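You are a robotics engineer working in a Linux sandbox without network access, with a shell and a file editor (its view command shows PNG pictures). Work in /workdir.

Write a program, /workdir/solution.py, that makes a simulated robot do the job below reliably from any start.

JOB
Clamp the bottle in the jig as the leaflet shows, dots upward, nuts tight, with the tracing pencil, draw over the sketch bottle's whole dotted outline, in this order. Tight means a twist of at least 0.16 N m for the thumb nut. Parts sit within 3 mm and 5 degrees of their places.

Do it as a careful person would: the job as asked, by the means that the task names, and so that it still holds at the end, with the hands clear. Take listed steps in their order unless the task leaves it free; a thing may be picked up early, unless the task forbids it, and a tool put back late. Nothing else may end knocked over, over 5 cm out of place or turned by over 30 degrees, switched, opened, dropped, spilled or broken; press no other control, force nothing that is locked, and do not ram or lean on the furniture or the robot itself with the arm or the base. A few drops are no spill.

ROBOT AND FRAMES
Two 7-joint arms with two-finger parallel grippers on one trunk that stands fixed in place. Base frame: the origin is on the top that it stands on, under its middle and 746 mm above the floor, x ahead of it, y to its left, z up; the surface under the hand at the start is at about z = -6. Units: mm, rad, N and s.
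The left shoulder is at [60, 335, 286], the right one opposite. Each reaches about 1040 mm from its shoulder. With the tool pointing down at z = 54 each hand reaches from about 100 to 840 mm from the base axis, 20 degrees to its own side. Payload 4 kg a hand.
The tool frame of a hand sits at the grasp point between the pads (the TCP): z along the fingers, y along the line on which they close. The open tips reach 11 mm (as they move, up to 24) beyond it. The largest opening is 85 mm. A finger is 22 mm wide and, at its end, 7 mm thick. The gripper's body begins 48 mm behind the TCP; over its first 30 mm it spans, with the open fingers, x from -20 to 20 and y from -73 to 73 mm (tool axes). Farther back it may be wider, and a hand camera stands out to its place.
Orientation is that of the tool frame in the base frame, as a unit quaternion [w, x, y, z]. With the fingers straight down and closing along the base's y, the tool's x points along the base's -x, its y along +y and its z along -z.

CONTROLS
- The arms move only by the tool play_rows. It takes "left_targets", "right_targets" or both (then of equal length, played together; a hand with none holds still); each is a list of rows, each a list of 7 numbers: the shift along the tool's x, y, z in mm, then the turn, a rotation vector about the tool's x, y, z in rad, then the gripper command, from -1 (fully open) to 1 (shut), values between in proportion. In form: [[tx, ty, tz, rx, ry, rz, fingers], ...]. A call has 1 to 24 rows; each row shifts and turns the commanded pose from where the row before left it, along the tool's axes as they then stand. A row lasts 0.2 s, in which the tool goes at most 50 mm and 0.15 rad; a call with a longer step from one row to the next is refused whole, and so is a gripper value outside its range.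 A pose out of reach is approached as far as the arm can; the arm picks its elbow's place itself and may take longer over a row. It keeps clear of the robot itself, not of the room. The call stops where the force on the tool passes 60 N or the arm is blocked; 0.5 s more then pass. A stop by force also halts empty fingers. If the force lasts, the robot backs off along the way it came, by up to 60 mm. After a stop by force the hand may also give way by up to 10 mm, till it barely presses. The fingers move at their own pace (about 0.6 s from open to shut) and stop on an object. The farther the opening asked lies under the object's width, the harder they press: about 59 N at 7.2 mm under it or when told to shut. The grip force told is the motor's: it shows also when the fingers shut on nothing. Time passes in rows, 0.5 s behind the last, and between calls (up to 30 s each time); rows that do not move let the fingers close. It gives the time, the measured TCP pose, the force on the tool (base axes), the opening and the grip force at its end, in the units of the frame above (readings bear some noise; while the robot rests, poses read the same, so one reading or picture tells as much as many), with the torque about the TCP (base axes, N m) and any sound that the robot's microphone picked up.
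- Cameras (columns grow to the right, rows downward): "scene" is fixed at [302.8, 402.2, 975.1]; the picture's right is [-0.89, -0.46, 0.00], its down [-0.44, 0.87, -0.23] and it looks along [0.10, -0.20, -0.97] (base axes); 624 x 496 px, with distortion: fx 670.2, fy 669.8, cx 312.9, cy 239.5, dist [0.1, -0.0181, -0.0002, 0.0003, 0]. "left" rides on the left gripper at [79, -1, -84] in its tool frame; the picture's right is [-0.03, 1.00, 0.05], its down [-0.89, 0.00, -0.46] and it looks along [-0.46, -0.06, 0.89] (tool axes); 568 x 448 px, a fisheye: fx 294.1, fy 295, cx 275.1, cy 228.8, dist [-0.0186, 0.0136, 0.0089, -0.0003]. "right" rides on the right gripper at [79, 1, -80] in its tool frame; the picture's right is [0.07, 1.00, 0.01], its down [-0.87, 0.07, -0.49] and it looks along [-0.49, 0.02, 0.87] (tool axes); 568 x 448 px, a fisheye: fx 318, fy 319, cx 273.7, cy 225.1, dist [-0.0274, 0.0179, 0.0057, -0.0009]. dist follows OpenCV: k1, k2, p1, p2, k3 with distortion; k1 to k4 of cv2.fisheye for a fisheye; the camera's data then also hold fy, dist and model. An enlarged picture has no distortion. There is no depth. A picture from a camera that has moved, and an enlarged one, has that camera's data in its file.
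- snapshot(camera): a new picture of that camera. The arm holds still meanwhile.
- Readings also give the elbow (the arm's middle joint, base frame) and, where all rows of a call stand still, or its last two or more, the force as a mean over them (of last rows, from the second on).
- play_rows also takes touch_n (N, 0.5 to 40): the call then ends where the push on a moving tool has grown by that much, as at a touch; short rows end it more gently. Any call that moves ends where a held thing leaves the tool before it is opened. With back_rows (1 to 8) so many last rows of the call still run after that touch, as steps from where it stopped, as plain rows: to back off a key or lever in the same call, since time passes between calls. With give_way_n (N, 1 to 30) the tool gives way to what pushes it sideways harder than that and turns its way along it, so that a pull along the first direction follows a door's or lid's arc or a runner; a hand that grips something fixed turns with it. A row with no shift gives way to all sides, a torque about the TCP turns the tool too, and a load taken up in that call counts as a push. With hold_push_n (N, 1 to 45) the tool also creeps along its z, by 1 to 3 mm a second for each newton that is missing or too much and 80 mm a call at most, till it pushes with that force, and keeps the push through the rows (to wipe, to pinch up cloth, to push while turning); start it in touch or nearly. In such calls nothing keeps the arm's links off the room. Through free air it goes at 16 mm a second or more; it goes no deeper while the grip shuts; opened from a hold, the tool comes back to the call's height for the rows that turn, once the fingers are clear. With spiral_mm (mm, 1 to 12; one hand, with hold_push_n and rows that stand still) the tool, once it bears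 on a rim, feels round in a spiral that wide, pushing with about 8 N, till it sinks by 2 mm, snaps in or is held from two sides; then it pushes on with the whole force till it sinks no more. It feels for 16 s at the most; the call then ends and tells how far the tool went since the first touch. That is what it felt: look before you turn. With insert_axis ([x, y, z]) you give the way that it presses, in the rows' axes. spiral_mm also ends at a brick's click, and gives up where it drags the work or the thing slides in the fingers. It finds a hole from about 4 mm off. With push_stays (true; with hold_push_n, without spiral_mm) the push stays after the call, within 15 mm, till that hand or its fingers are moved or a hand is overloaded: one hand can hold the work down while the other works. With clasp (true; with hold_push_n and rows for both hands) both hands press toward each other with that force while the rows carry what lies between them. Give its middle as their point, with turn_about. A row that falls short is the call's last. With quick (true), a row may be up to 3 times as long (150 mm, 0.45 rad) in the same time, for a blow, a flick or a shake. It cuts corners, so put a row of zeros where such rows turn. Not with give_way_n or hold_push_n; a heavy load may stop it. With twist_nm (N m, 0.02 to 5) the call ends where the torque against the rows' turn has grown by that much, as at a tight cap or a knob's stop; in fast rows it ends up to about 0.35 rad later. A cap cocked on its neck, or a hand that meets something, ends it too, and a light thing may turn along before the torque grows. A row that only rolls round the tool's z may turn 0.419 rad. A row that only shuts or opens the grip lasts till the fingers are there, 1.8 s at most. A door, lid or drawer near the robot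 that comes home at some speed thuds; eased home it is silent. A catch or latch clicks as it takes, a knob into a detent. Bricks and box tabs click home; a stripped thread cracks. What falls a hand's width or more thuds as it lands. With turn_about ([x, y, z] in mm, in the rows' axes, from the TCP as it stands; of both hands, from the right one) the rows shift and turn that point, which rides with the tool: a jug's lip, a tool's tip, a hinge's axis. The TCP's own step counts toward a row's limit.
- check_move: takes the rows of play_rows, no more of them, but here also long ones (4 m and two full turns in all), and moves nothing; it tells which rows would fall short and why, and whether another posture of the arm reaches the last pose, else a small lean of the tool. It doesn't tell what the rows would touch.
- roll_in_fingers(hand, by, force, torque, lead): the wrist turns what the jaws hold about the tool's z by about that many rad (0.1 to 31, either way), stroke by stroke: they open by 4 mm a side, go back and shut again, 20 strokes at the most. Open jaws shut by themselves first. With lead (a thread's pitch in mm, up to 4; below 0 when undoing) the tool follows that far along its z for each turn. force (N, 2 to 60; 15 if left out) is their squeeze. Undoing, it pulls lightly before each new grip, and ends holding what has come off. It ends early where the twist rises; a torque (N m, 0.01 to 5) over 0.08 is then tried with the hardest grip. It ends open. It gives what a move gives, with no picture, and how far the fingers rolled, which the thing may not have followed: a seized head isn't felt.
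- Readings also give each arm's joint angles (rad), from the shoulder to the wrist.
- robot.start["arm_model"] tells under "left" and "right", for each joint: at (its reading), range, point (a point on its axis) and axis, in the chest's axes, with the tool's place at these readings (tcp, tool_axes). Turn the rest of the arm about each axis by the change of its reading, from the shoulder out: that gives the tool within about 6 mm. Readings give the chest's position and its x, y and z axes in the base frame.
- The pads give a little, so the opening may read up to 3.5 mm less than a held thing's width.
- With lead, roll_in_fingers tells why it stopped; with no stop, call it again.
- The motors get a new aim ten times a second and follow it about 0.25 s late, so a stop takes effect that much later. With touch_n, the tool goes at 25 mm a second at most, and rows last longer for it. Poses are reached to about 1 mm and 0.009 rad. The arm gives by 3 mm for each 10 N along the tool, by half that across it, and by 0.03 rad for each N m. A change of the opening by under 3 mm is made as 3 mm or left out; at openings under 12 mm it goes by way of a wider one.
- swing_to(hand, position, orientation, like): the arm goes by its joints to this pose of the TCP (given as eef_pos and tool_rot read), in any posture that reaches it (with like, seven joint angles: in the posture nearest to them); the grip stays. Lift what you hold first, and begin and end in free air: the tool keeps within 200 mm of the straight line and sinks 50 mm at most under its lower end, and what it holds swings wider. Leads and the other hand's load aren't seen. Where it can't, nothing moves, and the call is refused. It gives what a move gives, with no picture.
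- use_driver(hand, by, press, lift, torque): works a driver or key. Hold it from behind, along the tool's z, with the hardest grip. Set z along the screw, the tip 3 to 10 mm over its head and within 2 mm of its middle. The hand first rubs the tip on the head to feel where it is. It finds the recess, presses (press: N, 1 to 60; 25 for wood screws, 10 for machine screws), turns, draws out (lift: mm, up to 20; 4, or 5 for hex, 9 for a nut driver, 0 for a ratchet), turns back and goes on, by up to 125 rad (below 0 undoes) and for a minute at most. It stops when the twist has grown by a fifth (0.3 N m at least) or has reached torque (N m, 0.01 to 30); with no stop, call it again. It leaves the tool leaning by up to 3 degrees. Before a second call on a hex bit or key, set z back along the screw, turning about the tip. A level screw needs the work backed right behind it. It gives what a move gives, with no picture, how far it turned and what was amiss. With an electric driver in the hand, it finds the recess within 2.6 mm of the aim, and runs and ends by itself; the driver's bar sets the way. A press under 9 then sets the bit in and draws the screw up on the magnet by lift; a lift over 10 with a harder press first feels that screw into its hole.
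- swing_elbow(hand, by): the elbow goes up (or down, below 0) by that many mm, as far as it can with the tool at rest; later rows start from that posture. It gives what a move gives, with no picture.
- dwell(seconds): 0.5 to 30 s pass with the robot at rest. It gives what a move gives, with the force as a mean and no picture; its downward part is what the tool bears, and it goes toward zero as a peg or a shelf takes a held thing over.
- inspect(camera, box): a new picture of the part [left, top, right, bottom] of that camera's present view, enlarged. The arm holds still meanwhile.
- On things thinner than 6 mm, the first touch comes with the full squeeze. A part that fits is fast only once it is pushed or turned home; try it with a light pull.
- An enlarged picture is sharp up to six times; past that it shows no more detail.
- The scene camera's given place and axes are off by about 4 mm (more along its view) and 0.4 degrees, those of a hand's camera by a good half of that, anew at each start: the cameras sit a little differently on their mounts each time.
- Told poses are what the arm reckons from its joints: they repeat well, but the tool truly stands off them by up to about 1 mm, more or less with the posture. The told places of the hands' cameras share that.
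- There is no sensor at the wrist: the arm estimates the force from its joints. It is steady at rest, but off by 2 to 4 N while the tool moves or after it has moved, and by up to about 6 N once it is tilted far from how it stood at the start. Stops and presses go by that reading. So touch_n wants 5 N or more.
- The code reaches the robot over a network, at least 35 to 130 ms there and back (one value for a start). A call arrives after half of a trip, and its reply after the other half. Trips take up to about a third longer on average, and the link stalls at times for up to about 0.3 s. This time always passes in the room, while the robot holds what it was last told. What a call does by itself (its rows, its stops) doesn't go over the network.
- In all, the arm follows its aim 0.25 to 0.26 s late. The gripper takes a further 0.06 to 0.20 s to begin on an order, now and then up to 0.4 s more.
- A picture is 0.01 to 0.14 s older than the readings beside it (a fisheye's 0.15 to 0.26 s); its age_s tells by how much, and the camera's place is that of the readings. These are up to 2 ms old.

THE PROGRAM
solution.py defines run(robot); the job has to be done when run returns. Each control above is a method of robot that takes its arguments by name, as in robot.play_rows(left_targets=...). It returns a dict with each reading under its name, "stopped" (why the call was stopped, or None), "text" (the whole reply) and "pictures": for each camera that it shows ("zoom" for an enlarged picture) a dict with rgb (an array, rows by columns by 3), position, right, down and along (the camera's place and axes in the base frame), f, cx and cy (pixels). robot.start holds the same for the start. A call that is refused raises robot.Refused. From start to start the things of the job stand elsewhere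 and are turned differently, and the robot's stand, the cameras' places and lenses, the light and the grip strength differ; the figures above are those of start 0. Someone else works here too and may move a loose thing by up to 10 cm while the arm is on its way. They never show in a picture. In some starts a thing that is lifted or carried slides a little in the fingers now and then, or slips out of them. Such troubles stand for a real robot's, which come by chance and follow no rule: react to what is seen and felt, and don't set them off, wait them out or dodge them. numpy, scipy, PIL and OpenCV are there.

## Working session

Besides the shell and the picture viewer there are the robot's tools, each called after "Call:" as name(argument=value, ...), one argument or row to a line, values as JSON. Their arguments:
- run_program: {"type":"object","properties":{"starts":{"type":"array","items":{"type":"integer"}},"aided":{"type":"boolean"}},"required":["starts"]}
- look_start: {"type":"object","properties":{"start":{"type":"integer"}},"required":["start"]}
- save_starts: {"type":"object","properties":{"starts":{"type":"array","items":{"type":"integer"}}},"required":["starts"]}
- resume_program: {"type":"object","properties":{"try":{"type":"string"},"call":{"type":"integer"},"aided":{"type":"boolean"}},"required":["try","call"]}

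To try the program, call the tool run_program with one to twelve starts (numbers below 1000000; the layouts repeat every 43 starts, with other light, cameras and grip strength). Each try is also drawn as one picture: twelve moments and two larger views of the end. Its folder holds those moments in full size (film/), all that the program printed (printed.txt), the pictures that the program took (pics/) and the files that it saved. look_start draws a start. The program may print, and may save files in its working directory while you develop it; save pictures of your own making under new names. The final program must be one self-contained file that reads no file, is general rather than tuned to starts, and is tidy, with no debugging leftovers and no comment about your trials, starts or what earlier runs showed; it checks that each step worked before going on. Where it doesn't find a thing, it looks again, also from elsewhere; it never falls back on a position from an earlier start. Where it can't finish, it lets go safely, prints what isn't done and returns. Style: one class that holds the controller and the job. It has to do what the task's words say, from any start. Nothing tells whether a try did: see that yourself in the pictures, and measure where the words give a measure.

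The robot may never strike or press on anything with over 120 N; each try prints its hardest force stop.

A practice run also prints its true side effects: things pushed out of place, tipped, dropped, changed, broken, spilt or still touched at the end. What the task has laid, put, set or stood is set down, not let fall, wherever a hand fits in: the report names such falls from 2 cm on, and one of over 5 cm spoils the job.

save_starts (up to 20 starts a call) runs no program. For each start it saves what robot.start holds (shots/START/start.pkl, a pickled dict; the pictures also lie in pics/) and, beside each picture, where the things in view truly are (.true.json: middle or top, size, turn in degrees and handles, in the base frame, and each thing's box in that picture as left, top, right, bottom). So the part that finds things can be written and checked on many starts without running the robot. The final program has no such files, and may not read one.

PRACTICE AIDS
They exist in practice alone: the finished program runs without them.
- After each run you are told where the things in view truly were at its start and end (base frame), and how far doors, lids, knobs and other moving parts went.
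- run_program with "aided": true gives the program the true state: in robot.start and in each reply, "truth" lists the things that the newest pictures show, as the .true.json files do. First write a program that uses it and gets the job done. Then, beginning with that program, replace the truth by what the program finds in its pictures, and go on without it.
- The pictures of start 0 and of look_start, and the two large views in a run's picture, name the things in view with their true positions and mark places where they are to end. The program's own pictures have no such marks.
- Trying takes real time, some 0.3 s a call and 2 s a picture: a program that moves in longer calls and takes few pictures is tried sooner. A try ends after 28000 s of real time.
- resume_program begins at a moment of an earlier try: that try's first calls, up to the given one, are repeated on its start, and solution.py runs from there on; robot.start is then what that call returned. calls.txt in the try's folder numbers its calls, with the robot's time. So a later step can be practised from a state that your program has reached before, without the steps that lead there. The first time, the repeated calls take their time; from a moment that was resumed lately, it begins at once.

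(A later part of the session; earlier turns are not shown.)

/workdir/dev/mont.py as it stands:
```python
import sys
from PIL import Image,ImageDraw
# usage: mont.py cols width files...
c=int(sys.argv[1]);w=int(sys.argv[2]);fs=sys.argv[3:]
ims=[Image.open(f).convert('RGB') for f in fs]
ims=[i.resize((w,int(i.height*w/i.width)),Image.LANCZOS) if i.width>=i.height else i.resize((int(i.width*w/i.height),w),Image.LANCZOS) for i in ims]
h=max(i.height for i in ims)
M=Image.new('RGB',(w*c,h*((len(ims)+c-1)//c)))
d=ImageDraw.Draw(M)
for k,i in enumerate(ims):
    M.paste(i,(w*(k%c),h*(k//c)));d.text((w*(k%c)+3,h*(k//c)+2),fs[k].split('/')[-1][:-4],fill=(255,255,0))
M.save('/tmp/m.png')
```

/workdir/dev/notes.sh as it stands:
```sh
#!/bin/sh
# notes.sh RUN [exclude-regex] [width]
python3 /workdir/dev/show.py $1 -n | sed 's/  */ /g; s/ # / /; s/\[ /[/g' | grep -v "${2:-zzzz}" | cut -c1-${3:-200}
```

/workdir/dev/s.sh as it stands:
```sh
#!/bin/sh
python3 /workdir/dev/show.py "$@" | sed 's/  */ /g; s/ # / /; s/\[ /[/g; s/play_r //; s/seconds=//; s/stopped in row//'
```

```bash
cd /workdir/dev; ./notes.sh 040_start303 "try" | grep -E "TROUBLE|look|leaflet|STEP|identify" | cut -c1-110 | head -60; ./s.sh 040_start303 | grep -E "STOP|refused" | cut -c1-300 | head
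```

```text
0 STEP finding the kit 0
7 leaflet 0.6830607652664185 [478. -8. -6.] -102.00000000000003
11 look left [189.93 12.34 -6. ] pics/012_left.png
13 identify jig base 0.8
13 identify sketch bottle 0.0
13 identify tracing pencil 0.0
13 identify clamp bar 0.0
15 identify neck chock 0.77
18 identify belly chock 0.76
20 identify first thumb nut 0.77
21 identify second thumb nut 0.0
29 look left [256.47 325.34 -6. ] pics/033_left.png
30 identify sketch bottle 0.16
30 identify tracing pencil 0.0
30 identify clamp bar 0.0
32 identify second thumb nut 0.74
40 look right [288.22 -294.81 -6. ] pics/046_right.png
44 identify sketch bottle 0.82
45 identify tracing pencil 0.65
45 identify clamp bar 0.0
55 look left [33.43 45.6 -6. ] pics/064_left.png
55 identify clamp bar 0.0
61 look left [499.54 314.57 -6. ] pics/072_left.png
61 identify clamp bar 0.0
69 look right [393.88 9.88 -6. ] pics/082_right.png
71 identify clamp bar 0.0
76 look left [116.59 436.86 -6. ] pics/090_left.png
76 identify clamp bar 0.0
80 TROUBLE the clamp bar isn't found
82 STEP finding the kit 111
92 look left [278.96 238.78 -7.03] pics/109_left.png
92 identify clamp bar 0.0
102 look right [226.6 -199.93 -7.03] pics/121_right.png
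104 identify clamp bar 0.0
113 look left [421.29 331.2 -7.03] pics/134_left.png
113 identify clamp bar 0.0
123 TROUBLE the clamp bar isn't found
125 STEP finding the kit 173
131 look right [189.93 12.34 -7.03] pics/154_right.png
133 identify clamp bar 0.0
144 look right [209.97 -278.18 -7.03] pics/169_right.png
146 identify clamp bar 0.0
152 look left [343.03 347.84 -7.03] pics/178_left.png
152 identify clamp bar 0.0
163 look left [25.11 6.48 -7.03] pics/190_left.png
163 identify clamp bar 0.0
169 look left [402.2 49.01 -7.03] pics/197_left.png
169 identify clamp bar 0.0
179 look left [116.59 436.86 -7.03] pics/208_left.png
179 identify clamp bar 0.0
179 TROUBLE the clamp bar isn't found
181 STEP finding the kit 262
196 look left [239.83 247.09 -7.03] pics/227_left.png
196 identify clamp bar 0.0
206 look left [70.1 -166.66 -7.03] pics/238_left.png
207 identify clamp bar 0.85
209 TROUBLE the right hand was stopped on its way
```

```bash
cd /workdir/dev; python3 mont.py 3 600 $(for s in 301 304 309 311 314 319 320 322 337 339 342; do ls -v ../runs/040_start$s/skin*.png | tail -1; done); cp /tmp/m.png /tmp/m1.png; python3 mont.py 3 600 ../runs/040_start303/pics/{046_right,169_right,238_left}.png
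```

```text
(no output)
```

View /tmp/m1.png

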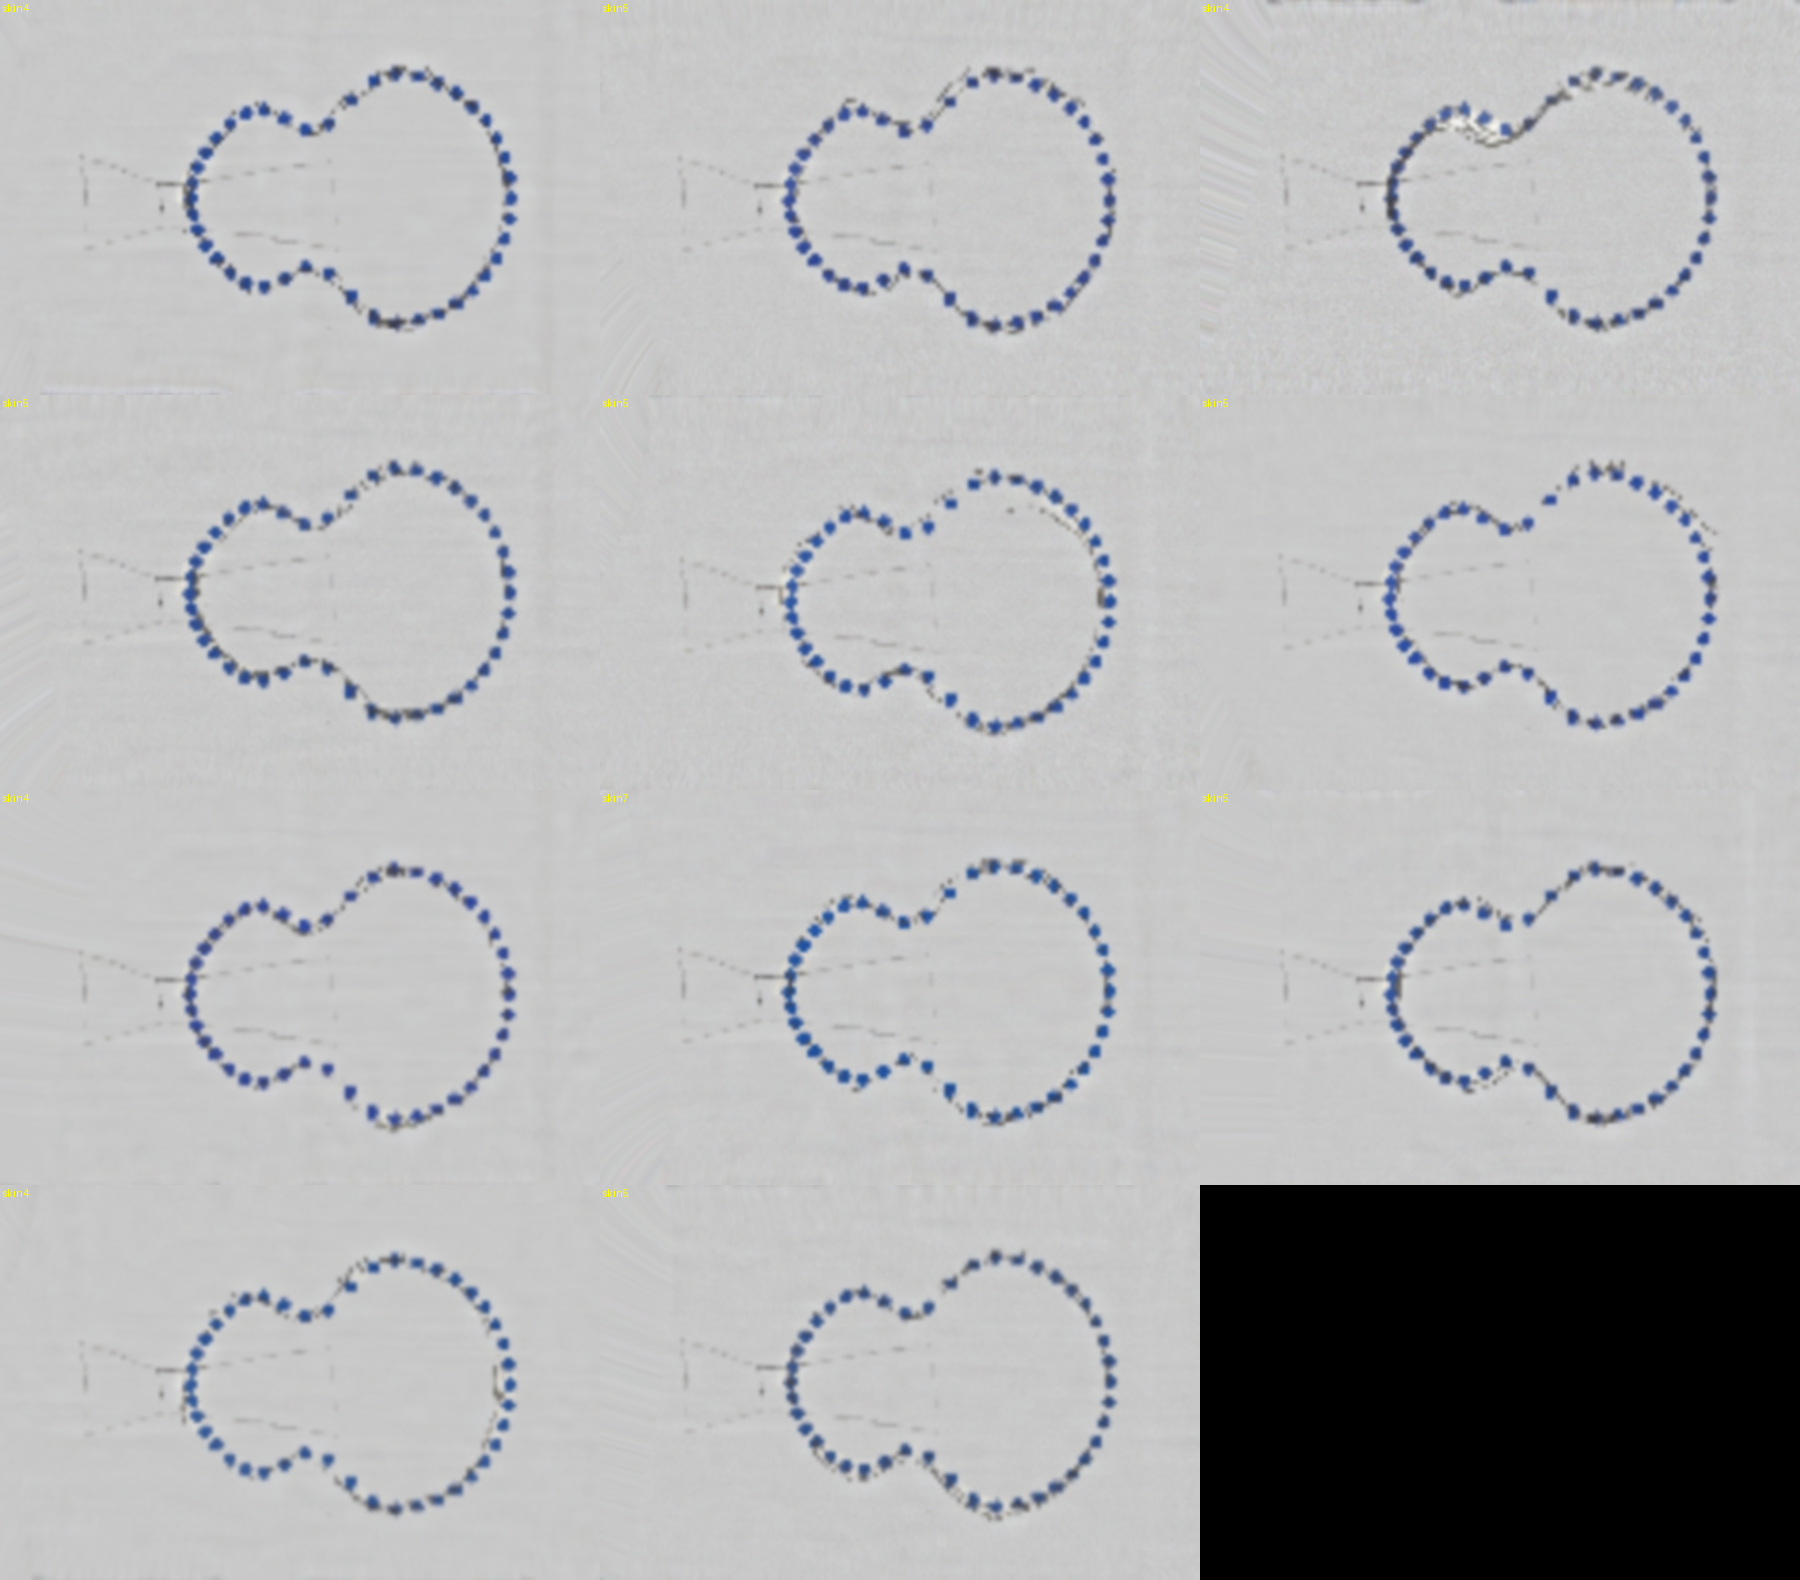

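View /tmp/m.png

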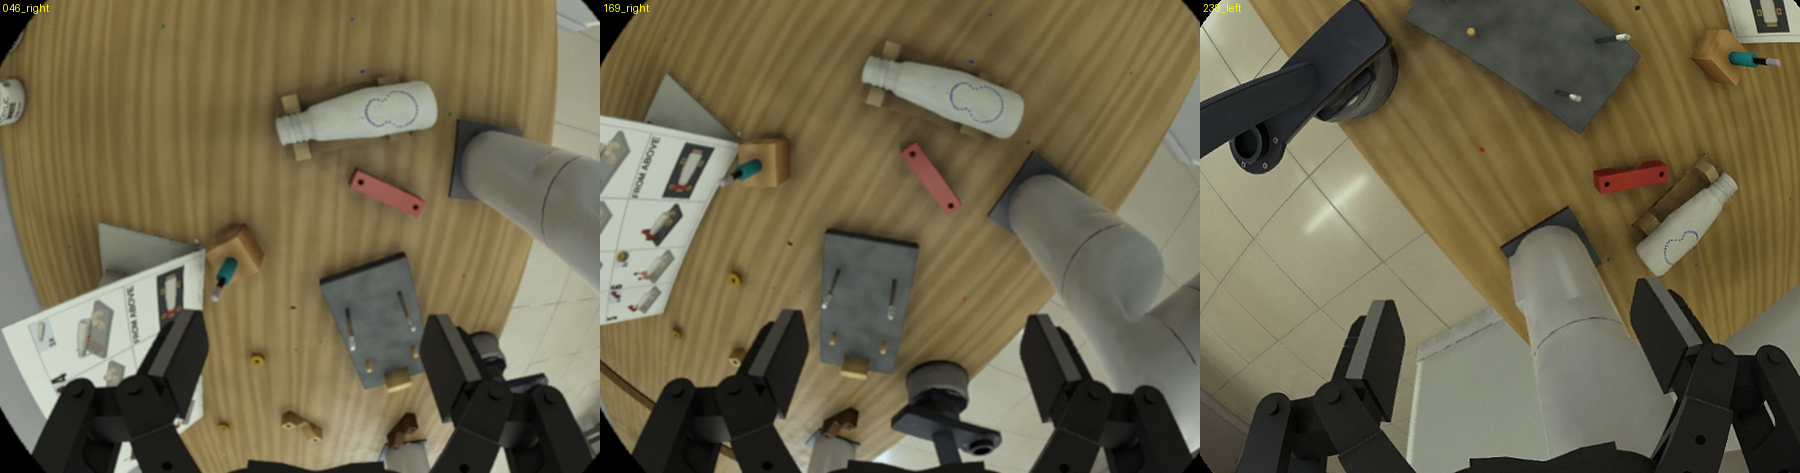

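```bash
cd /workdir/dev; sed -n 1,95p ../src/d0_spot.py; ./s.sh 040_start303 207 211 -j | cut -c1-250; ./s.sh 040_start337 720 726 -j | cut -c1-250
```

```text
# ---------------------------------------------------------------- spotting things on the table
# Pictures are laid onto level planes at several heights. A pattern is a set of points, each of which
# counts one channel of the plane at its height; it is slid over a square of the table.

def in_sight(view, points):
    """Which points lie in a view, unscreened by the robot, and their pixels."""
    pixels = project(view, points)
    return in_picture(view, pixels) & (sample(view["clear"], pixels) > 0), pixels


def clear_pixels(view, spheres):
    """The part of a picture in which neither the spheres nor the camera's own hand show."""
    eye, clear = view["pose"][:3, 3], cv2.erode((view["rgb"].max(-1) > 0).astype(np.uint8), np.ones((5, 5)))
    corners = unit(grid(*[(-1, 0, 1)] * 3))
    for sphere in spheres[unit(spheres[:, :3] - eye) @ view["pose"][:3, 2] > 0.1 + spheres[:, 3] / norm(spheres[:, :3] - eye)]:
        cv2.fillConvexPoly(clear, cv2.convexHull(project(view, sphere[:3] + sphere[3] * corners).astype(np.int32)), 0)
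    return clear


def slide(patterns, channels, middle, reach, step, count):
    """The best few places of the patterns within reach of a middle, as scores and poses.

    A pattern is a pose, its points there and their channels' numbers; channels gives these for a plane's points.
    """
    size = 2 * int(reach / step) + 1
    border = int(max(np.abs(points[:, :2]).max() for _, points, _ in patterns) / step) + 2
    line = step * np.arange(-border - size // 2, border + size // 2 + 1)
    plane = np.stack(np.meshgrid(line, line, 0, indexing="ij"), -1)[:, :, 0] + middle
    layer = lru_cache(maxsize=None)(lambda height: channels(plane + height * step * Z))
    best, winner = np.full((size, size), -np.inf, np.float32), np.zeros((size, size), int)
    for index, (_, points, numbers) in enumerate(patterns):
        cells = (points / step).round().astype(int) + [border, border, 0]
        score = np.zeros((size, size), np.float32)
        for (x, y, height), number in zip(cells.tolist(), numbers):
            score += layer(height)[number, x:x + size, y:y + size]
        score /= len(cells)
        winner[score > best] = index
        best = np.maximum(best, score)
    peaks = np.argwhere(best == ndimage.maximum_filter(best, 13))
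    peaks = peaks[np.argsort(-best[tuple(peaks.T)])[:count]]
    return [(float(best[x, y]), shift(*plane[x + border, y + border]) @ patterns[winner[x, y]][0]) for x, y in peaks]


def leaflet_patterns():
    """Points on a leaflet of each size and turn: dark ones on its drawings and before its foot, and blank ones."""
    columns, gaps = np.array([-0.36, -0.123, 0.114, 0.351]), (-0.48, -0.243, -0.005, 0.233, 0.475)
    across = [u + offset for u in columns for offset in (-0.05, 0, 0.05)]
    dark = [(u, s) for u in across for s in (0.63, 0.17 if u < 0 else 0.235, -0.035)]
    dark += [(side * u, s) for side in (-1, 1) for u in (0.54, 0.58) for s in (0.01, 0.05, 0.1)]
    blank = [(u, s) for u in gaps for s in (0.2, 0.35, 0.66, 0.78)] + [(u, s) for u in columns for s in (0.52, 0.8)]
    blank += [(u, 0.04) for u in np.linspace(-0.45, 0.45, 8)]
    points = np.array([(u, 0.32 * s, 0.632 * s) if s > 0 else (u, s, 0) for u, s in dark + blank])
    return [(turn(yaw * Z), carried(turn(yaw * Z), width * points), [0] * len(dark) + [1] * len(blank))
            for width in (400, 423, 446) for yaw in np.arange(120) * np.pi / 60]


def spot_leaflet(views, table):
    """The score and pose of what looks most like the leaflet in the views."""
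    def channels(points):
        total, weight = 0, 1e-6
        for view in views:
            seen, pixels = in_sight(view, points)
            blue = sample(tones(view, 2.0), pixels)[..., 2]
            darkness = ((ndimage.maximum_filter(blue * seen, 11) - blue) / 0.4).clip(0, 1)
            total, weight = total + seen * (2 * darkness - 1), weight + seen
        return np.float32([total / weight, -total / weight])

    return slide(leaflet_patterns(), channels, (150, 0, table), 750, 8.0, 1)[0]


def edge_channels(view, points):
    """How clear an edge a view shows at the points of a plane, in each of eight directions."""
    seen, pixels = in_sight(view, points)
    image = sample(tones(view, 0.5 * np.median(norm(np.diff(pixels[::8], axis=1)))), pixels)
    dx, dy = [cv2.Sobel(image, -1, *order, scale=0.25) for order in ((0, 1), (1, 0))]
    xx, xy, yy = [cv2.transform(a * b, np.ones((1, 3))) for a, b in ((dx, dx), (dx, dy), (dy, dy))]
    across = [np.sqrt(np.abs(s * s * xx - 2 * s * c * xy + c * c * yy)) for c, s in circle(0 * Z, 1, 16)[:8, :2].tolist()]
    contrast = (np.array(across) - np.roll(across, 4, 0)).clip(0) * cv2.erode(seen.astype(np.uint8), None)
    clarity = contrast ** 2 / (contrast ** 2 + 0.07 ** 2)
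    return np.array([0.4 * part + 0.6 * cv2.dilate(part, None) - 0.7 * cv2.blur(part, (15, 15)) for part in clarity])


def edge_patterns(shape, stance, alike, eye, step):
    """The edges that a shape in a stance shows to an eye, at each turn about the upright."""
    patterns = []
    turns = int(2 * np.pi / alike * norm(carried(stance, shape["skin"])[:, :2]).max() / (2.5 * step)) + 1
    for yaw in np.arange(turns) * 2 * np.pi / alike / turns:
        pose = turn(yaw * Z) @ stance
        points, tangents = outline(shape, carried(inverse(pose), eye))
        some = np.linspace(0, len(points) - 1, 140).astype(int)
        points, tangents = carried(pose, points[some]), tangents[some] @ pose[:3, :3].T
        rays = (eye - points) / (eye - points)[:, 2:]
        flat = tangents - rays * tangents[:, 2:]
207 try clamp bar 0.96 340 [202.41 -287.38 -7.85] [-0. 0. 1.] pics/239_zoom.png
207 identify clamp bar 0.85
208 r t310.9 [228.5,-272.5,321.9] F[1.3,0.5,-0.6] o85.2/0 q[-0.42,1.09,-2.61,2.05,0.54,2.05,3.07] {'right hand out of reach, approached as far as the arm can': 'row 2 (row 2: joint 6, 7 at its end (1 is at the shoulder); short by 25.0 mm and 0.017 ra
209 swing_ r by=240.22952731797642 t311.9 [228.4,-272.5,322.0] F[1.3,0.5,-0.6] o85.2/0 q[-0.42,1.09,-2.61,2.05,0.54,2.05,3.07] {'right hand out of reach, approached as far as the arm can': 'row 1'}
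209 TROUBLE the right hand was stopped on its way
210 dwell r 0.5 t313.0 [228.4,-272.5,322.0] F[1.2,0.5,-0.6] o85.2/0 q[-0.42,1.09,-2.61,2.05,0.54,2.05,3.07]
210 saved trouble4.pkl
211 dwell r 1.5 t315.1 [228.4,-272.5,322.0] F[1.3,0.6,-0.6] o85.2/0 q[-0.42,1.09,-2.61,2.05,0.54,2.05,3.07]
720 r t880.0 [-11.2,-484.6,443.0] F[0.8,3.2,-0.2] o44.5/0 q[-1.43,-0.38,0.30,1.70,0.11,1.80,-0.27]
721 l t883.1 [346.3,430.8,194.2] F[-0.6,-0.5,0.3] o36.1/0 q[-0.39,0.14,-0.05,2.11,0.01,0.88,-0.71]
722 l t885.8 [256.8,623.8,211.0] F[0.0,-0.8,-0.4] o36.1/0 q[-0.82,0.22,0.19,1.95,-0.05,0.97,-0.43]
723 l t888.5 [36.1,731.3,226.9] F[-0.2,-1.3,0.9] o36.1/0 q[-1.29,0.31,0.45,1.78,-0.15,1.08,-0.09]
724 l t891.2 [-233.3,671.7,241.3] F[-0.3,0.2,0.8] o36.1/0 q[-1.86,0.43,0.62,1.59,-0.27,1.20,0.23]
725 swing_ l by=48.058934003892205 t892.3 [-233.2,671.9,241.4] F[-0.5,0.2,0.5] o36.1/0 q[-1.94,0.41,0.51,1.59,-0.22,1.19,0.18] {'left hand out of reach, approached as far as the arm can': 'row 1'}
725 TROUBLE the left hand was stopped on its way
726 dwell l 0.5 t893.4 [-233.2,671.8,241.4] F[-0.4,0.2,0.4] o36.1/0 q[-1.93,0.41,0.51,1.59,-0.22,1.19,0.18]
726 saved trouble3.pkl
```

```bash
cd /workdir/dev; ./notes.sh 040_start309 | awk '/ draw /{f=1} f' | grep -E "trace|blank|register|hold" | head -48 | sed -E 's/register \[([^ ]* [^ ]* [^ ]*) [^]]*\]/reg [\1]/' | cut -c1-130; echo; ./notes.sh 040_start314 | awk '/ draw /{f=1} f' | grep -E "register|hold|miss" | sed -E 's/register \[([^ ]* [^ ]* [^ ]*) [^]]*\]/reg [\1]/' | cut -c1-130
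```

```text
928 hold [-0.4 1.1 1.1] [-0.14 -0.09 0.24] 47.3
932 reg [0.17 -0.77 0.09] [0.07 -0.03 68.21] [-0.99 -0.1 ]
961 reg [0.01 0.19 -0.14] [0.67 0.05 67.15] [-0.87 0.16]
995 trace 3 [2.6 2.2 2.4 -1. 2.9 0.4 2.8 2.5 2.5 3.8 1.9 2. 2.7 3.2 2.7 3.8 3.4 4. 3.7 3.2 3.1 2.1 2.4 2.2 2. 2. ]
1001 reg [-3.1 -0.93 -1.36] [3.88 -0.23 67.36] [-0.94 0.22]
1001 blank 604
1038 trace 1 [2.6 1.4 2.1 2.1 2.3 1.9 2.5 2.5 5. 3. 2.8 2.5 1.2 2.3 2.1 2.7 2.1 4.1 4.2 4.2 3.9 0.1 1.8 1.5 1.4 1.9 2.4]
1044 reg [-1.12 -0.13 -0.07] [4.79 -0.05 67.53] [-0.96 -0.07]
1044 blank 385
1075 trace 5 [2.6 2.8 2.3 1.9 1.7 1. 3.3 3.2 -0.5 4.5 5. 3.7 2.8 -1.1 2.1 3.9 4.7 3.1 2.3 2.9]
1081 reg [1.23 1.14 -0.36] [5.05 -0.05 67.14] [0.76 -0.11]
1081 blank 385
1107 trace 9 [2.6 1.2 3.7 1.9 2.2 0.9 4.5 1.7 5.3 3.1 0.8 2.3 3.3 2.7 3.4 3.7 2.6 2.4]
1113 reg [-0.08 -0.21 0.33] [4.93 0.03 67.43] [0.57 -0.14]
1113 blank 272
1149 trace 4 [2.6 1.4 0.7 2.4 1.9 3.1 3.9 4. 3.3 2.6 3.4 2.9 3.7 4. 3.8 2.2 3.2 2.6 2.3 2.1 2.1 2.8 3.2 1.7 2.5]
1155 reg [-2. -1.19 -0.1] [5.77 -0.02 66.94] [-1.2 0.01]
1155 blank 272
1191 trace 6 [2.6 3.8 1.6 1.8 2.1 1.8 2.3 2.4 3.5 3.8 3.9 2.1 2.3 3.9 1.4 3.1 4.3 4.4 1.2 2.5 1.7 2.8 3.4 3.6 2.2]
1197 reg [-0.49 -0.12 -0.12] [6.46 0.01 66.65] [-1.15 -0.06]
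1197 blank 271
1225 trace 4 [2.6 1.8 1.7 1.6 2.3 1.3 3.4 1.4 6.2 5.9 4.9 -1.5 -0.6 4.9 3.8 1.7 2.1 2.6 3.2]
1231 reg [0.11 0.32 -0.53] [6.58 0.02 66.6 ] [-0.68 -0.22]
1231 blank 147
1259 trace 6 [2.6 1.3 3.9 2.7 3.6 1.8 1.6 3.2 2.5 1.6 2.5 1.4 2.4 3.1 2.8 2.8 2.2 2.2 2.6]
1265 reg [0.15 -0.14 0.43] [6.04 0.03 67.59] [-0.76 0.04]
1265 blank 147
1301 trace 8 [3.6 2.2 2.8 2.7 4.6 3.9 3.8 3.4 2.8 3.1 4. 4.2 3.6 3.3 3.7 5.2 4.3 5.1 4.8 3. 3.6 4. 4.7 3.6]
1307 reg [-2.1 -0.61 -1.16] [9.11 -0.17 66.06] [-0.72 -0.14]
1307 blank 147
1335 trace 1 [3.6 2.3 2.3 4.5 4.5 5. 5. 4.2 -0.1 4.7 4.3 -0.1 4.9 4.7 4.2 4.7 2. 3.6 3.7 2.4]
1341 reg [-0.49 0.13 0.04] [9.08 -0.03 66.57] [-0.83 0.05]
1341 blank 141
1383 trace 8 [3.6 1.9 1.9 2.5 2.5 2.9 2.6 2.7 3.8 3.6 3.8 3.9 4.1 4.8 4. 4.1 3.7 3.8 2.4 3.6 3.1 4.2 4.9 3.6 3.8 3.8 5.3 3.1 4.6 2
1389 reg [-5.75 -0.7 -3.47] [15.59 -0.2 64.66] [-0.77 -0.27]
1389 blank 141
1427 trace 7 [3.6 2.2 1.7 3.4 3.9 3.8 2.9 3.2 4.8 3.2 3.4 3.8 3.9 4.4 3.7 2.9 3.1 2.8 3.2 4.6 3.9 3.8 3.9 5.3 3.7 3.4 3.2]
1433 reg [-3.89 -0.39 -2.6] [20.22 0.02 62.66] [-1.08 -0.22]
1433 blank 141
1438 reg [-0.24 0.02 0.11] [20.5 0.12 62.56] [-0.99 -0.26]
1531 hold [-1. 2. 3.3] [-0.06 0.01 0.28] 51.9
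1535 reg [0.87 0.07 0.51] [0.03 -0.08 69.01] [-0.54 -0.52]
1560 reg [-0.03 -0.08 -0.12] [-0.1 -0.06 69.26] [-0.47 -0.36]
1596 trace 7 [2.6 2. 4.3 2.5 1.7 1.8 2.5 2.4 4.1 4. 3.8 0. 3.1 4.2 1.5 3.4 3.1 2.2 4. 0.5 2.3 2.2 2. 0.5 3.9]
1602 reg [0.23 -1.35 -0.68] [1.27 0.15 69.29] [-0.51 -0.6 ]
1602 blank 388
1636 trace 1 [2.6 3.7 2.4 2.7 4.2 4. 4.3 3.1 3.1 0.6 2.7 2.6 1.1 1.9 2.1 2.9 3.3 3.3 3.2 2. 1.7 2.8 2.9 3.2 1.6 1.1]
1642 reg [0.3 -1.47 -0.06] [2.64 0.17 69.38] [-0.53 -0.35]

944 hold [1.1 -1.3 4.2] [0.18 0.08 -0.51] 50.4
948 reg [1.36 0.66 -0.17] [1.06 -0.05 68.75] [1.07 -3.05]
977 reg [0.15 -0.03 0.17] [1.29 -0.04 68.49] [1.1 -3.03]
1021 miss [0.4 1.04 2.1 ]
1026 reg [0.23 -0.76 0.24] [0.78 -0.13 68.13] [1.01 -2.96]
1063 miss [0.28 0.68 1.2 ]
1068 reg [-0.05 -0.34 0.44] [0.45 -0.13 68.16] [0.96 -2.95]
1102 miss [0.33 0.84 0.92]
1107 reg [-2.38 4.57 -1.81] [5.99 0.34 67.75] [0.88 -3.02]
1138 miss [0.25 0.42 0.53]
1143 reg [-0.27 1.02 -0.2] [6.79 0.22 67.83] [1.34 -2.77]
1183 miss [0.24 0.58 1.43]
1188 reg [-0.67 -0.41 -0.22] [7.13 -0.02 67.41] [0.7 -2.78]
1224 miss [0.27 0.52 0.84]
1229 reg [-0.14 -0.02 0.04] [6.96 -0.09 67.55] [0.67 -2.79]
1259 miss [0.27 0.5 0.71]
1264 reg [0.07 1.29 -0.15] [7.86 0.12 67.68] [1.25 -2.71]
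1294 miss [0.12 0.3 0.43]
1299 reg [-0.45 -0.04 -0.3] [8.23 0.06 67.26] [0.97 -2.6 ]
```

```bash
cd /workdir/dev; python3 mont.py 2 900 $(for s in 314 319; do echo ../runs/040_start$s/$(./notes.sh 040_start$s | grep " skin " | tail -1 | awk '{print $3}'); done); for s in 301 304 309 311 314 319 320 322 337 339 342; do n=$(./notes.sh 040_start$s | grep " trace " | head -1 | awk '{print $1}'); echo $s $(./s.sh 040_start$s $n $n | head -1 | grep -o "o[0-9.]*/[0-9]*") $(./notes.sh 040_start$s | grep register | sed -E 's/.*\] \[([^ ]*) .*\] \[.*/\1/' | tr '\n' ' ') traces $(./notes.sh 040_start$s | grep -c " trace "); done; sed -n 95,128p ../src/d0_spot.py
```

```text
301 o16.9/55 7.42 7.95 8.06 8.22 8.47 8.52 8.36 8.49 8.41 8.37 traces 8
304 o16.8/77 13.45 14.2 14.08 14.63 14.73 14.87 14.85 15.29 15.46 15.54 15.64 traces 8
309 o16.8/37 0.07 0.67 3.88 4.79 5.05 4.93 5.77 6.46 6.58 6.04 9.11 9.08 15.59 20.22 20.5 0.03 -0.1 1.27 2.64 2.88 3.22 4.91 5.96 6.03 6.06 traces 20
311 o16.8/86 0.4 0.11 0.04 1.1 1.03 1.19 1.47 1.14 1.31 1.81 1.76 traces 8
314 o16.8/40 1.06 1.29 0.78 0.45 5.99 6.79 7.13 6.96 7.86 8.23 traces 8
319 o16.8/94 1.25 1.6 1.55 1.96 2.34 1.88 2.08 2.4 2.15 2.2 traces 9
320 o16.9/40 8.03 8.29 8.29 8.27 8.63 8.63 8.55 8.51 8.71 8.46 traces 8
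322 o16.7/47 0.23 -0.49 -0.33 -0.1 0. 0.01 0.23 0.37 0.31 0.31 traces 8
337 o16.8/95 0.22 0.61 0.38 0.56 0.88 0.97 0.83 0.84 1.3 1.21 traces 8
339 o16.8/53 1.55 2.26 2.26 2.26 2.3 2.6 2.44 2.43 2.82 2.81 traces 8
342 o16.8/71 -1.01 -0.06 0.03 0.03 0.27 0.15 0.12 -0.07 0.36 0.43 traces 8
        flat = tangents - rays * tangents[:, 2:]
        shown = ~hidden(points, eye, [(shape["solids"], pose)]) & (norm(flat) > 0.3)
        numbers = (np.arctan2(flat[:, 1], flat[:, 0]) * 8 / np.pi).round().astype(int) % 8
        points += rays * ((points[:, 2:] / (6 * step)).round() * 6 * step - points[:, 2:])
        patterns.append((pose, points[shown], numbers[shown]))
    return patterns


def has_tint(name, pose, view):
    """Whether a view shows a thing's colour where it would be at a pose."""
    def colour(points):
        seen, pixels = in_sight(view, points[None])
        seen &= ~hidden(points, view["pose"][:3, 3], view["screens"])
        return np.log(np.median(sample(view["rgb"], pixels)[seen | ~seen.any()], 0) + 5.0)

    around = np.vstack([circle(pose[:3, 3], SHAPES[name]["radius"] + more, 40)[:, :3] for more in (20, 70, 120)])
    own = colour(carried(pose, core(name)))
    tint, (low, high) = np.append(-np.diff(own), own.max() - colour(around).max()), np.transpose(TINTS[name])
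    return ((tint > low) & (tint < high)).all()


def spot(name, upset, view, middle, reach):
    """Poses, the likeliest first, at which a view shows something like a thing within reach of a middle."""
    shape, eye = SHAPES[name], view["pose"][:3, 3]
    step = 3.0 if shape["radius"] > 80 else 2.2 if upset == 2 and name not in NUTS else 1.5
    tiles = int(reach / (0.25 * (eye[2] - middle[2]))) + 1
    found = []
    for centre in middle + grid(*[reach * ((2 * np.arange(tiles) + 1) / tiles - 1)] * 2, [0]):
        if in_sight(view, centre + reach / tiles * grid(*[np.linspace(-1, 1, 5)] * 2, [0])[None])[0].any():
            for stance, alike in stances(name, upset):
                patterns = edge_patterns(shape, stance, alike, eye - centre, step)
                found += slide(patterns, partial(edge_channels, view), centre, reach / tiles + step, step, 4)
    found.sort(key=lambda option: -option[0])
    return (pose for score, pose in found if score > 0.3 and has_tint(name, pose, view))
```

View /tmp/m.png

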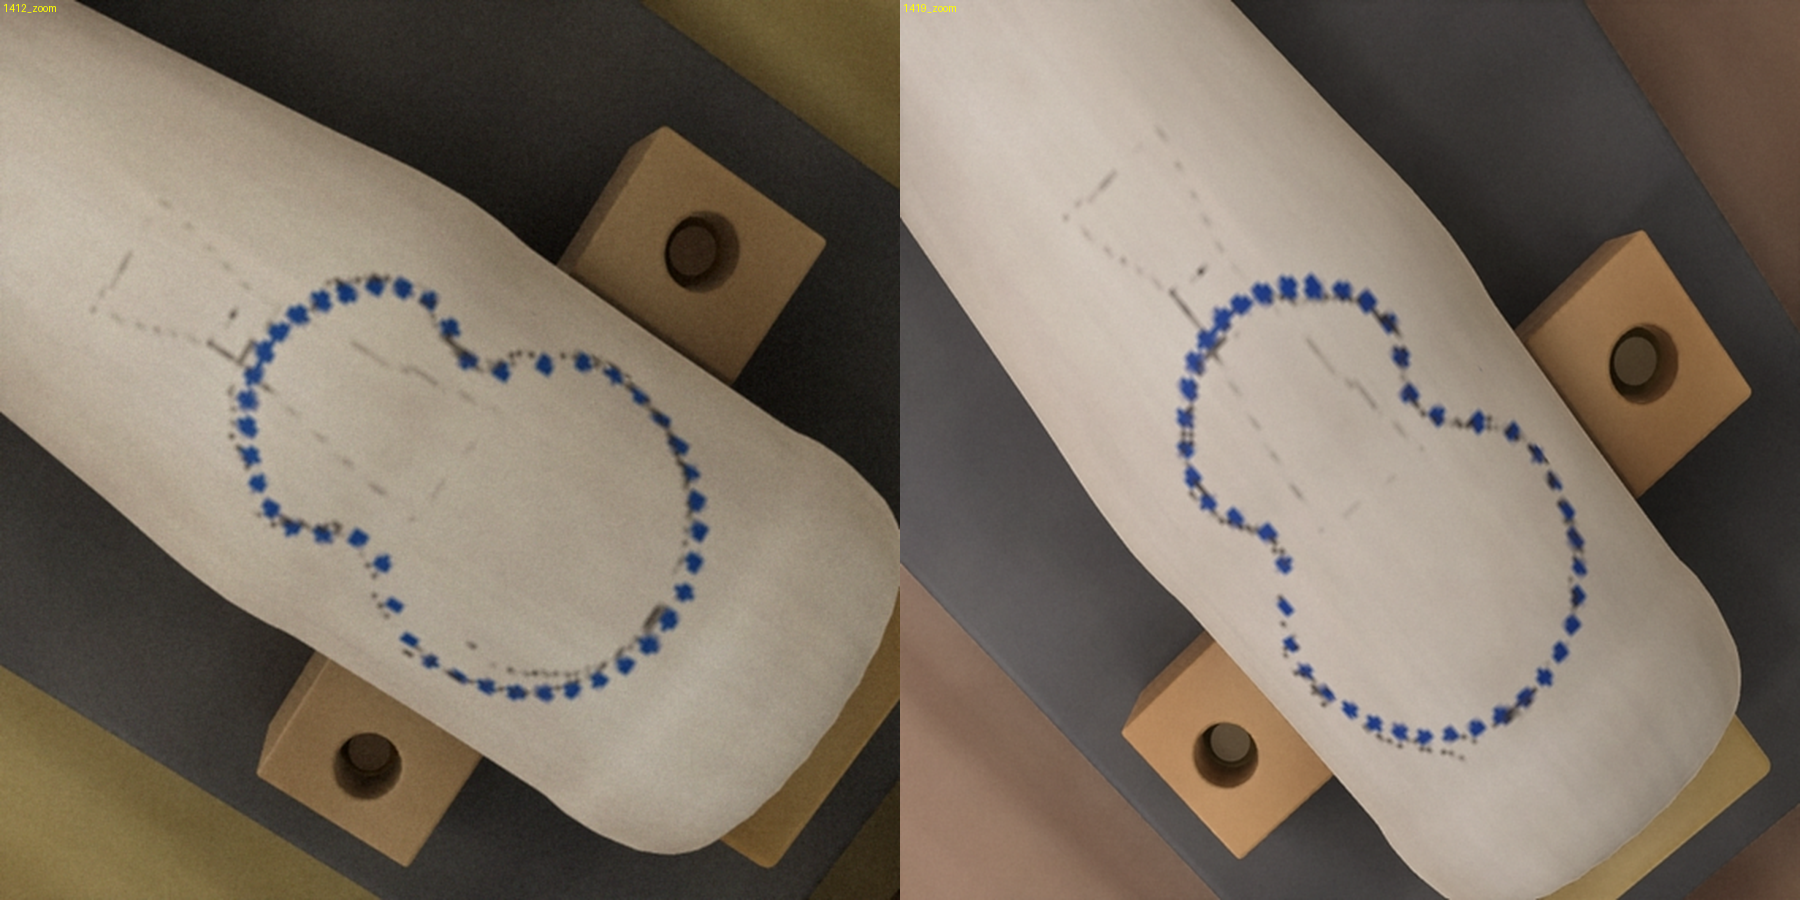

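```bash
cd /workdir/dev; ./s.sh 040_start303 -j | grep -E "^[0-9]+ (r|swing_ r) " | sed -E 's/ F\[[^]]*\] o[0-9./]*//; s/by=([0-9]*)\.[0-9]*/by=\1/; s/right hand out of reach, approached as far as the arm can/OOR/' | cut -c1-170 | head -64
```

```text
33 r t30.3 [431.4,-309.5,272.1] q[-0.87,0.74,-1.65,1.74,0.75,1.50,3.06]
34 swing_ r by=139 t31.2 [431.6,-309.4,272.0] q[-0.87,0.74,-1.64,1.74,0.74,1.50,3.06] {'OOR': 'row 1'}
35 r t33.0 [367.7,-300.1,275.4] q[-0.64,1.22,-2.27,1.90,0.94,2.05,3.06] {'OOR': 'row 6 (row 6: joint 6, 7 at its end (1 is at the shoulder); short by 8.0 mm and 0.105 rad
36 swing_ r by=311 t34.0 [367.6,-300.1,275.9] q[-0.64,1.22,-2.27,1.90,0.94,2.05,3.06] {'OOR': 'row 1'}
37 r t35.5 [286.7,-304.3,291.3] q[-0.69,1.12,-2.41,2.05,0.72,1.99,2.97]
38 swing_ r by=268 t36.6 [286.7,-304.4,291.4] q[-0.76,1.08,-2.37,2.04,0.72,1.93,3.06] {'OOR': 'row 1'}
46 r t42.0 [285.0,-298.8,337.9] q[-0.68,1.05,-2.45,1.92,0.67,2.05,3.06] {'OOR': 'row 3 (row 3: joint 6, 7 at its end (1 is at the shoulder); short by 4.0 mm and 0.07 rad)
47 swing_ r by=239 t42.9 [285.0,-298.8,337.7] q[-0.68,1.05,-2.45,1.92,0.67,2.05,3.06] {'OOR': 'row 1'}
49 r t58.0 [285.0,-298.8,336.7] q[-0.68,1.05,-2.45,1.92,0.67,2.05,3.06] {'OOR': 'row 2 (row 2: joint 6, 7 at its end (1 is at the shoulder); short by 31.0 mm and 0.087 ra
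50 swing_ r by=239 t58.9 [285.0,-298.8,336.7] q[-0.68,1.05,-2.45,1.92,0.67,2.05,3.06] {'OOR': 'row 1'}
62 r t81.3 [283.0,-295.3,336.7] q[-0.67,1.05,-2.45,1.92,0.67,2.05,3.06] {'OOR': 'row 2 (row 2: joint 6, 7 at its end (1 is at the shoulder); short by 14.0 mm and 0.105 ra
63 swing_ r by=238 t82.2 [283.0,-295.4,336.7] q[-0.67,1.05,-2.46,1.92,0.67,2.05,3.06] {'OOR': 'row 1'}
64 r t84.6 [385.8,-119.3,306.2] q[-0.16,1.08,-2.05,1.61,1.02,1.97,3.06]
65 swing_ r by=250 t85.5 [385.6,-119.7,306.4] q[-0.16,1.08,-2.06,1.61,1.02,1.97,3.06] {'OOR': 'row 1'}
66 r t86.9 [391.6,0.8,290.9] q[0.14,1.06,-1.83,1.38,1.09,1.90,3.05]
67 swing_ r by=217 t87.9 [391.8,0.4,291.3] q[0.13,1.05,-1.82,1.38,1.08,1.88,3.06] {'OOR': 'row 1'}
77 r t104.4 [395.3,-8.2,336.9] q[0.17,1.06,-1.97,1.28,1.14,2.05,3.06] {'OOR': 'row 3 (row 3: joint 6, 7 at its end (1 is at the shoulder); short by 32.0 mm and 0.035 rad)
78 swing_ r by=221 t105.3 [395.3,-8.4,336.8] q[0.17,1.06,-1.96,1.28,1.14,2.05,3.06] {'OOR': 'row 1'}
79 r t106.8 [396.9,-13.0,335.5] q[0.15,1.06,-1.97,1.29,1.14,2.04,3.06] {'OOR': 'row 2 (row 2: joint 6, 7 at its end (1 is at the shoulder); short by 36.0 mm and 0.035 rad
80 swing_ r by=223 t107.8 [396.8,-12.9,335.4] q[0.15,1.06,-1.97,1.29,1.14,2.04,3.06] {'OOR': 'row 1'}
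85 r t112.9 [398.2,-17.9,334.7] q[0.14,1.07,-1.99,1.31,1.15,2.05,3.06] {'OOR': 'row 2 (row 2: joint 6, 7 at its end (1 is at the shoulder); short by 36.0 mm and 0.035 rad
86 swing_ r by=229 t113.8 [398.1,-17.6,334.6] q[0.14,1.07,-1.99,1.31,1.15,2.05,3.06] {'OOR': 'row 1'}
93 r t123.0 [398.3,-21.6,334.1] q[0.13,1.07,-1.99,1.32,1.14,2.05,3.06] {'OOR': 'row 2 (row 2: joint 6, 7 at its end (1 is at the shoulder); short by 37.0 mm and 0.052 rad
94 swing_ r by=229 t124.0 [398.2,-21.5,334.3] q[0.13,1.07,-1.99,1.32,1.14,2.05,3.06] {'OOR': 'row 1'}
95 r t125.2 [394.8,-23.4,333.0] q[0.12,1.07,-2.00,1.34,1.14,2.05,3.07] {'OOR': 'row 2 (row 2: joint 6, 7 at its end (1 is at the shoulder); short by 15.0 mm and 0.105 rad
96 swing_ r by=231 t126.1 [394.9,-23.3,333.0] q[0.12,1.07,-2.00,1.34,1.14,2.05,3.07] {'OOR': 'row 1'}
97 r t128.2 [250.3,-184.6,294.6] q[-0.36,0.96,-2.25,2.02,0.72,1.79,2.74]
98 swing_ r by=209 t129.8 [250.5,-184.0,294.4] q[-0.59,0.73,-2.11,2.01,0.62,1.56,3.06] {'OOR': 'row 1'}
99 r t130.8 [224.9,-209.7,289.3] q[-0.61,0.81,-2.25,2.09,0.60,1.62,2.92]
100 swing_ r by=154 t132.0 [224.6,-209.4,289.3] q[-0.70,0.73,-2.22,2.09,0.57,1.55,3.03] {'OOR': 'row 1'}
105 r t136.4 [185.5,-216.5,449.4] q[-0.52,0.70,-2.53,1.65,0.44,2.05,3.06]
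106 swing_ r by=112 t137.3 [185.5,-216.5,449.4] q[-0.52,0.70,-2.53,1.65,0.44,2.05,3.06] {'OOR': 'row 1'}
107 r t138.1 [182.7,-213.9,448.4] q[-0.50,0.70,-2.52,1.65,0.44,2.05,3.07] {'OOR': 'row 1 (row 1: joint 6, 7 at its end (1 is at the shoulder); short by 6.0 mm and 0.105 r
108 swing_ r by=111 t139.1 [182.9,-214.0,448.5] q[-0.50,0.70,-2.52,1.65,0.44,2.05,3.07] {'OOR': 'row 1'}
114 r t159.1 [175.2,-113.6,387.9] q[0.16,0.91,-2.38,1.73,0.67,2.05,3.06] {'OOR': 'row 5 (row 5: joint 6, 7 at its end (1 is at the shoulder); short by 8.0 mm and 0.035 ra
115 swing_ r by=191 t160.1 [175.2,-113.8,388.0] q[0.16,0.91,-2.38,1.74,0.67,2.05,3.06] {'OOR': 'row 1'}
116 r t161.8 [178.3,-115.2,386.0] q[0.15,0.92,-2.38,1.74,0.67,2.05,3.06] {'OOR': 'row 2 (row 2: joint 6, 7 at its end (1 is at the shoulder); short by 29.0 mm and 0.0 rad
117 swing_ r by=194 t162.7 [178.2,-115.1,386.1] q[0.15,0.92,-2.38,1.74,0.67,2.05,3.06] {'OOR': 'row 1'}
118 r t163.9 [183.5,-121.8,382.6] q[0.13,0.93,-2.40,1.76,0.67,2.05,3.06] {'OOR': 'row 2 (row 2: joint 6, 7 at its end (1 is at the shoulder); short by 29.0 mm and 0.017 r
119 swing_ r by=197 t164.8 [183.4,-121.7,382.7] q[0.13,0.93,-2.40,1.76,0.67,2.05,3.06] {'OOR': 'row 1'}
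120 r t166.3 [182.1,-120.5,380.5] q[0.14,0.93,-2.39,1.76,0.67,2.05,3.06] {'OOR': 'row 2 (row 2: joint 6, 7 at its end (1 is at the shoulder); short by 13.0 mm and 0.122 r
121 swing_ r by=198 t167.2 [182.1,-120.6,380.5] q[0.14,0.93,-2.40,1.76,0.67,2.05,3.06] {'OOR': 'row 1'}
122 r t168.5 [182.7,-122.5,379.4] q[0.13,0.93,-2.40,1.77,0.67,2.05,3.06] {'OOR': 'row 2 (row 2: joint 6, 7 at its end (1 is at the shoulder); short by 38.0 mm and 0.087 r
123 swing_ r by=199 t169.4 [182.7,-122.5,379.5] q[0.13,0.93,-2.40,1.77,0.67,2.05,3.06] {'OOR': 'row 1'}
128 r t175.0 [192.1,3.7,289.9] q[0.37,1.02,-2.00,1.73,0.94,1.84,2.93]
129 swing_ r by=232 t176.2 [192.3,4.2,290.7] q[0.30,0.91,-1.89,1.73,0.86,1.72,3.05] {'OOR': 'row 1'}
137 r t187.0 [202.9,39.0,289.7] q[0.52,1.19,-2.15,1.66,1.12,2.05,3.05] {'OOR': 'row 3 (row 3: joint 6, 7 at its end (1 is at the shoulder); short by 8.0 mm and 0.052 rad)
138 swing_ r by=291 t187.9 [203.0,39.0,289.9] q[0.52,1.19,-2.14,1.66,1.12,2.05,3.05] {'OOR': 'row 1'}
139 r t190.4 [262.0,-176.8,290.3] q[-0.10,1.18,-2.41,2.00,0.79,2.05,3.05]
140 swing_ r by=294 t191.3 [261.7,-176.4,290.5] q[-0.10,1.18,-2.41,2.00,0.79,2.05,3.05] {'OOR': 'row 1'}
141 r t192.8 [219.3,-280.4,290.2] q[-0.39,1.15,-2.63,2.16,0.52,2.02,2.96] {'OOR': "row 4 (row 4: the arm would meet the robot's body; short by 8.0 mm and 0.0 rad)"}
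142 swing_ r by=261 t193.8 [219.3,-280.1,290.3] q[-0.42,1.13,-2.60,2.16,0.53,2.00,3.01] {'OOR': 'row 1'}
154 r t219.3 [219.9,-279.5,329.9] q[-0.44,1.06,-2.63,2.04,0.51,2.05,3.06] {'OOR': 'row 3 (row 3: joint 6, 7 at its end (1 is at the shoulder); short by 41.0 mm and 0.0 ra
155 swing_ r by=227 t220.2 [219.9,-279.5,329.8] q[-0.44,1.06,-2.63,2.04,0.51,2.05,3.06] {'OOR': 'row 1'}
170 r t244.2 [219.9,-279.5,329.8] q[-0.44,1.06,-2.63,2.04,0.51,2.05,3.06] {'OOR': 'row 2 (row 2: joint 6, 7 at its end (1 is at the shoulder); short by 31.0 mm and 0.0 ra
171 swing_ r by=228 t245.1 [219.9,-279.5,329.8] q[-0.44,1.06,-2.63,2.04,0.51,2.05,3.06] {'OOR': 'row 1'}
184 r t264.3 [220.9,-275.8,328.2] q[-0.43,1.07,-2.63,2.05,0.52,2.05,3.06] {'OOR': 'row 2 (row 2: joint 6, 7 at its end (1 is at the shoulder); short by 25.0 mm and 0.105 
185 swing_ r by=229 t265.2 [220.8,-276.0,328.3] q[-0.43,1.07,-2.63,2.05,0.52,2.05,3.06] {'OOR': 'row 1'}
186 r t266.5 [226.3,-269.3,326.5] q[-0.41,1.07,-2.60,2.04,0.54,2.05,3.07] {'OOR': 'row 2 (row 2: joint 6, 7 at its end (1 is at the shoulder); short by 20.0 mm and 0.0 ra
187 swing_ r by=233 t267.4 [226.3,-269.3,326.5] q[-0.41,1.07,-2.61,2.04,0.54,2.05,3.07] {'OOR': 'row 1'}
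188 r t269.0 [226.8,-270.1,325.3] q[-0.41,1.08,-2.61,2.04,0.54,2.05,3.07] {'OOR': 'row 2 (row 2: joint 6, 7 at its end (1 is at the shoulder); short by 25.0 mm and 0.017 
189 swing_ r by=235 t269.9 [226.8,-270.1,325.4] q[-0.41,1.08,-2.61,2.04,0.54,2.05,3.07] {'OOR': 'row 1'}
197 r t286.6 [227.6,-270.8,323.4] q[-0.41,1.08,-2.61,2.05,0.54,2.05,3.07] {'OOR': 'row 2 (row 2: joint 6, 7 at its end (1 is at the shoulder); short by 25.0 mm and 0.017 
198 swing_ r by=238 t287.5 [227.6,-270.8,323.4] q[-0.41,1.08,-2.61,2.05,0.54,2.05,3.07] {'OOR': 'row 1'}
```

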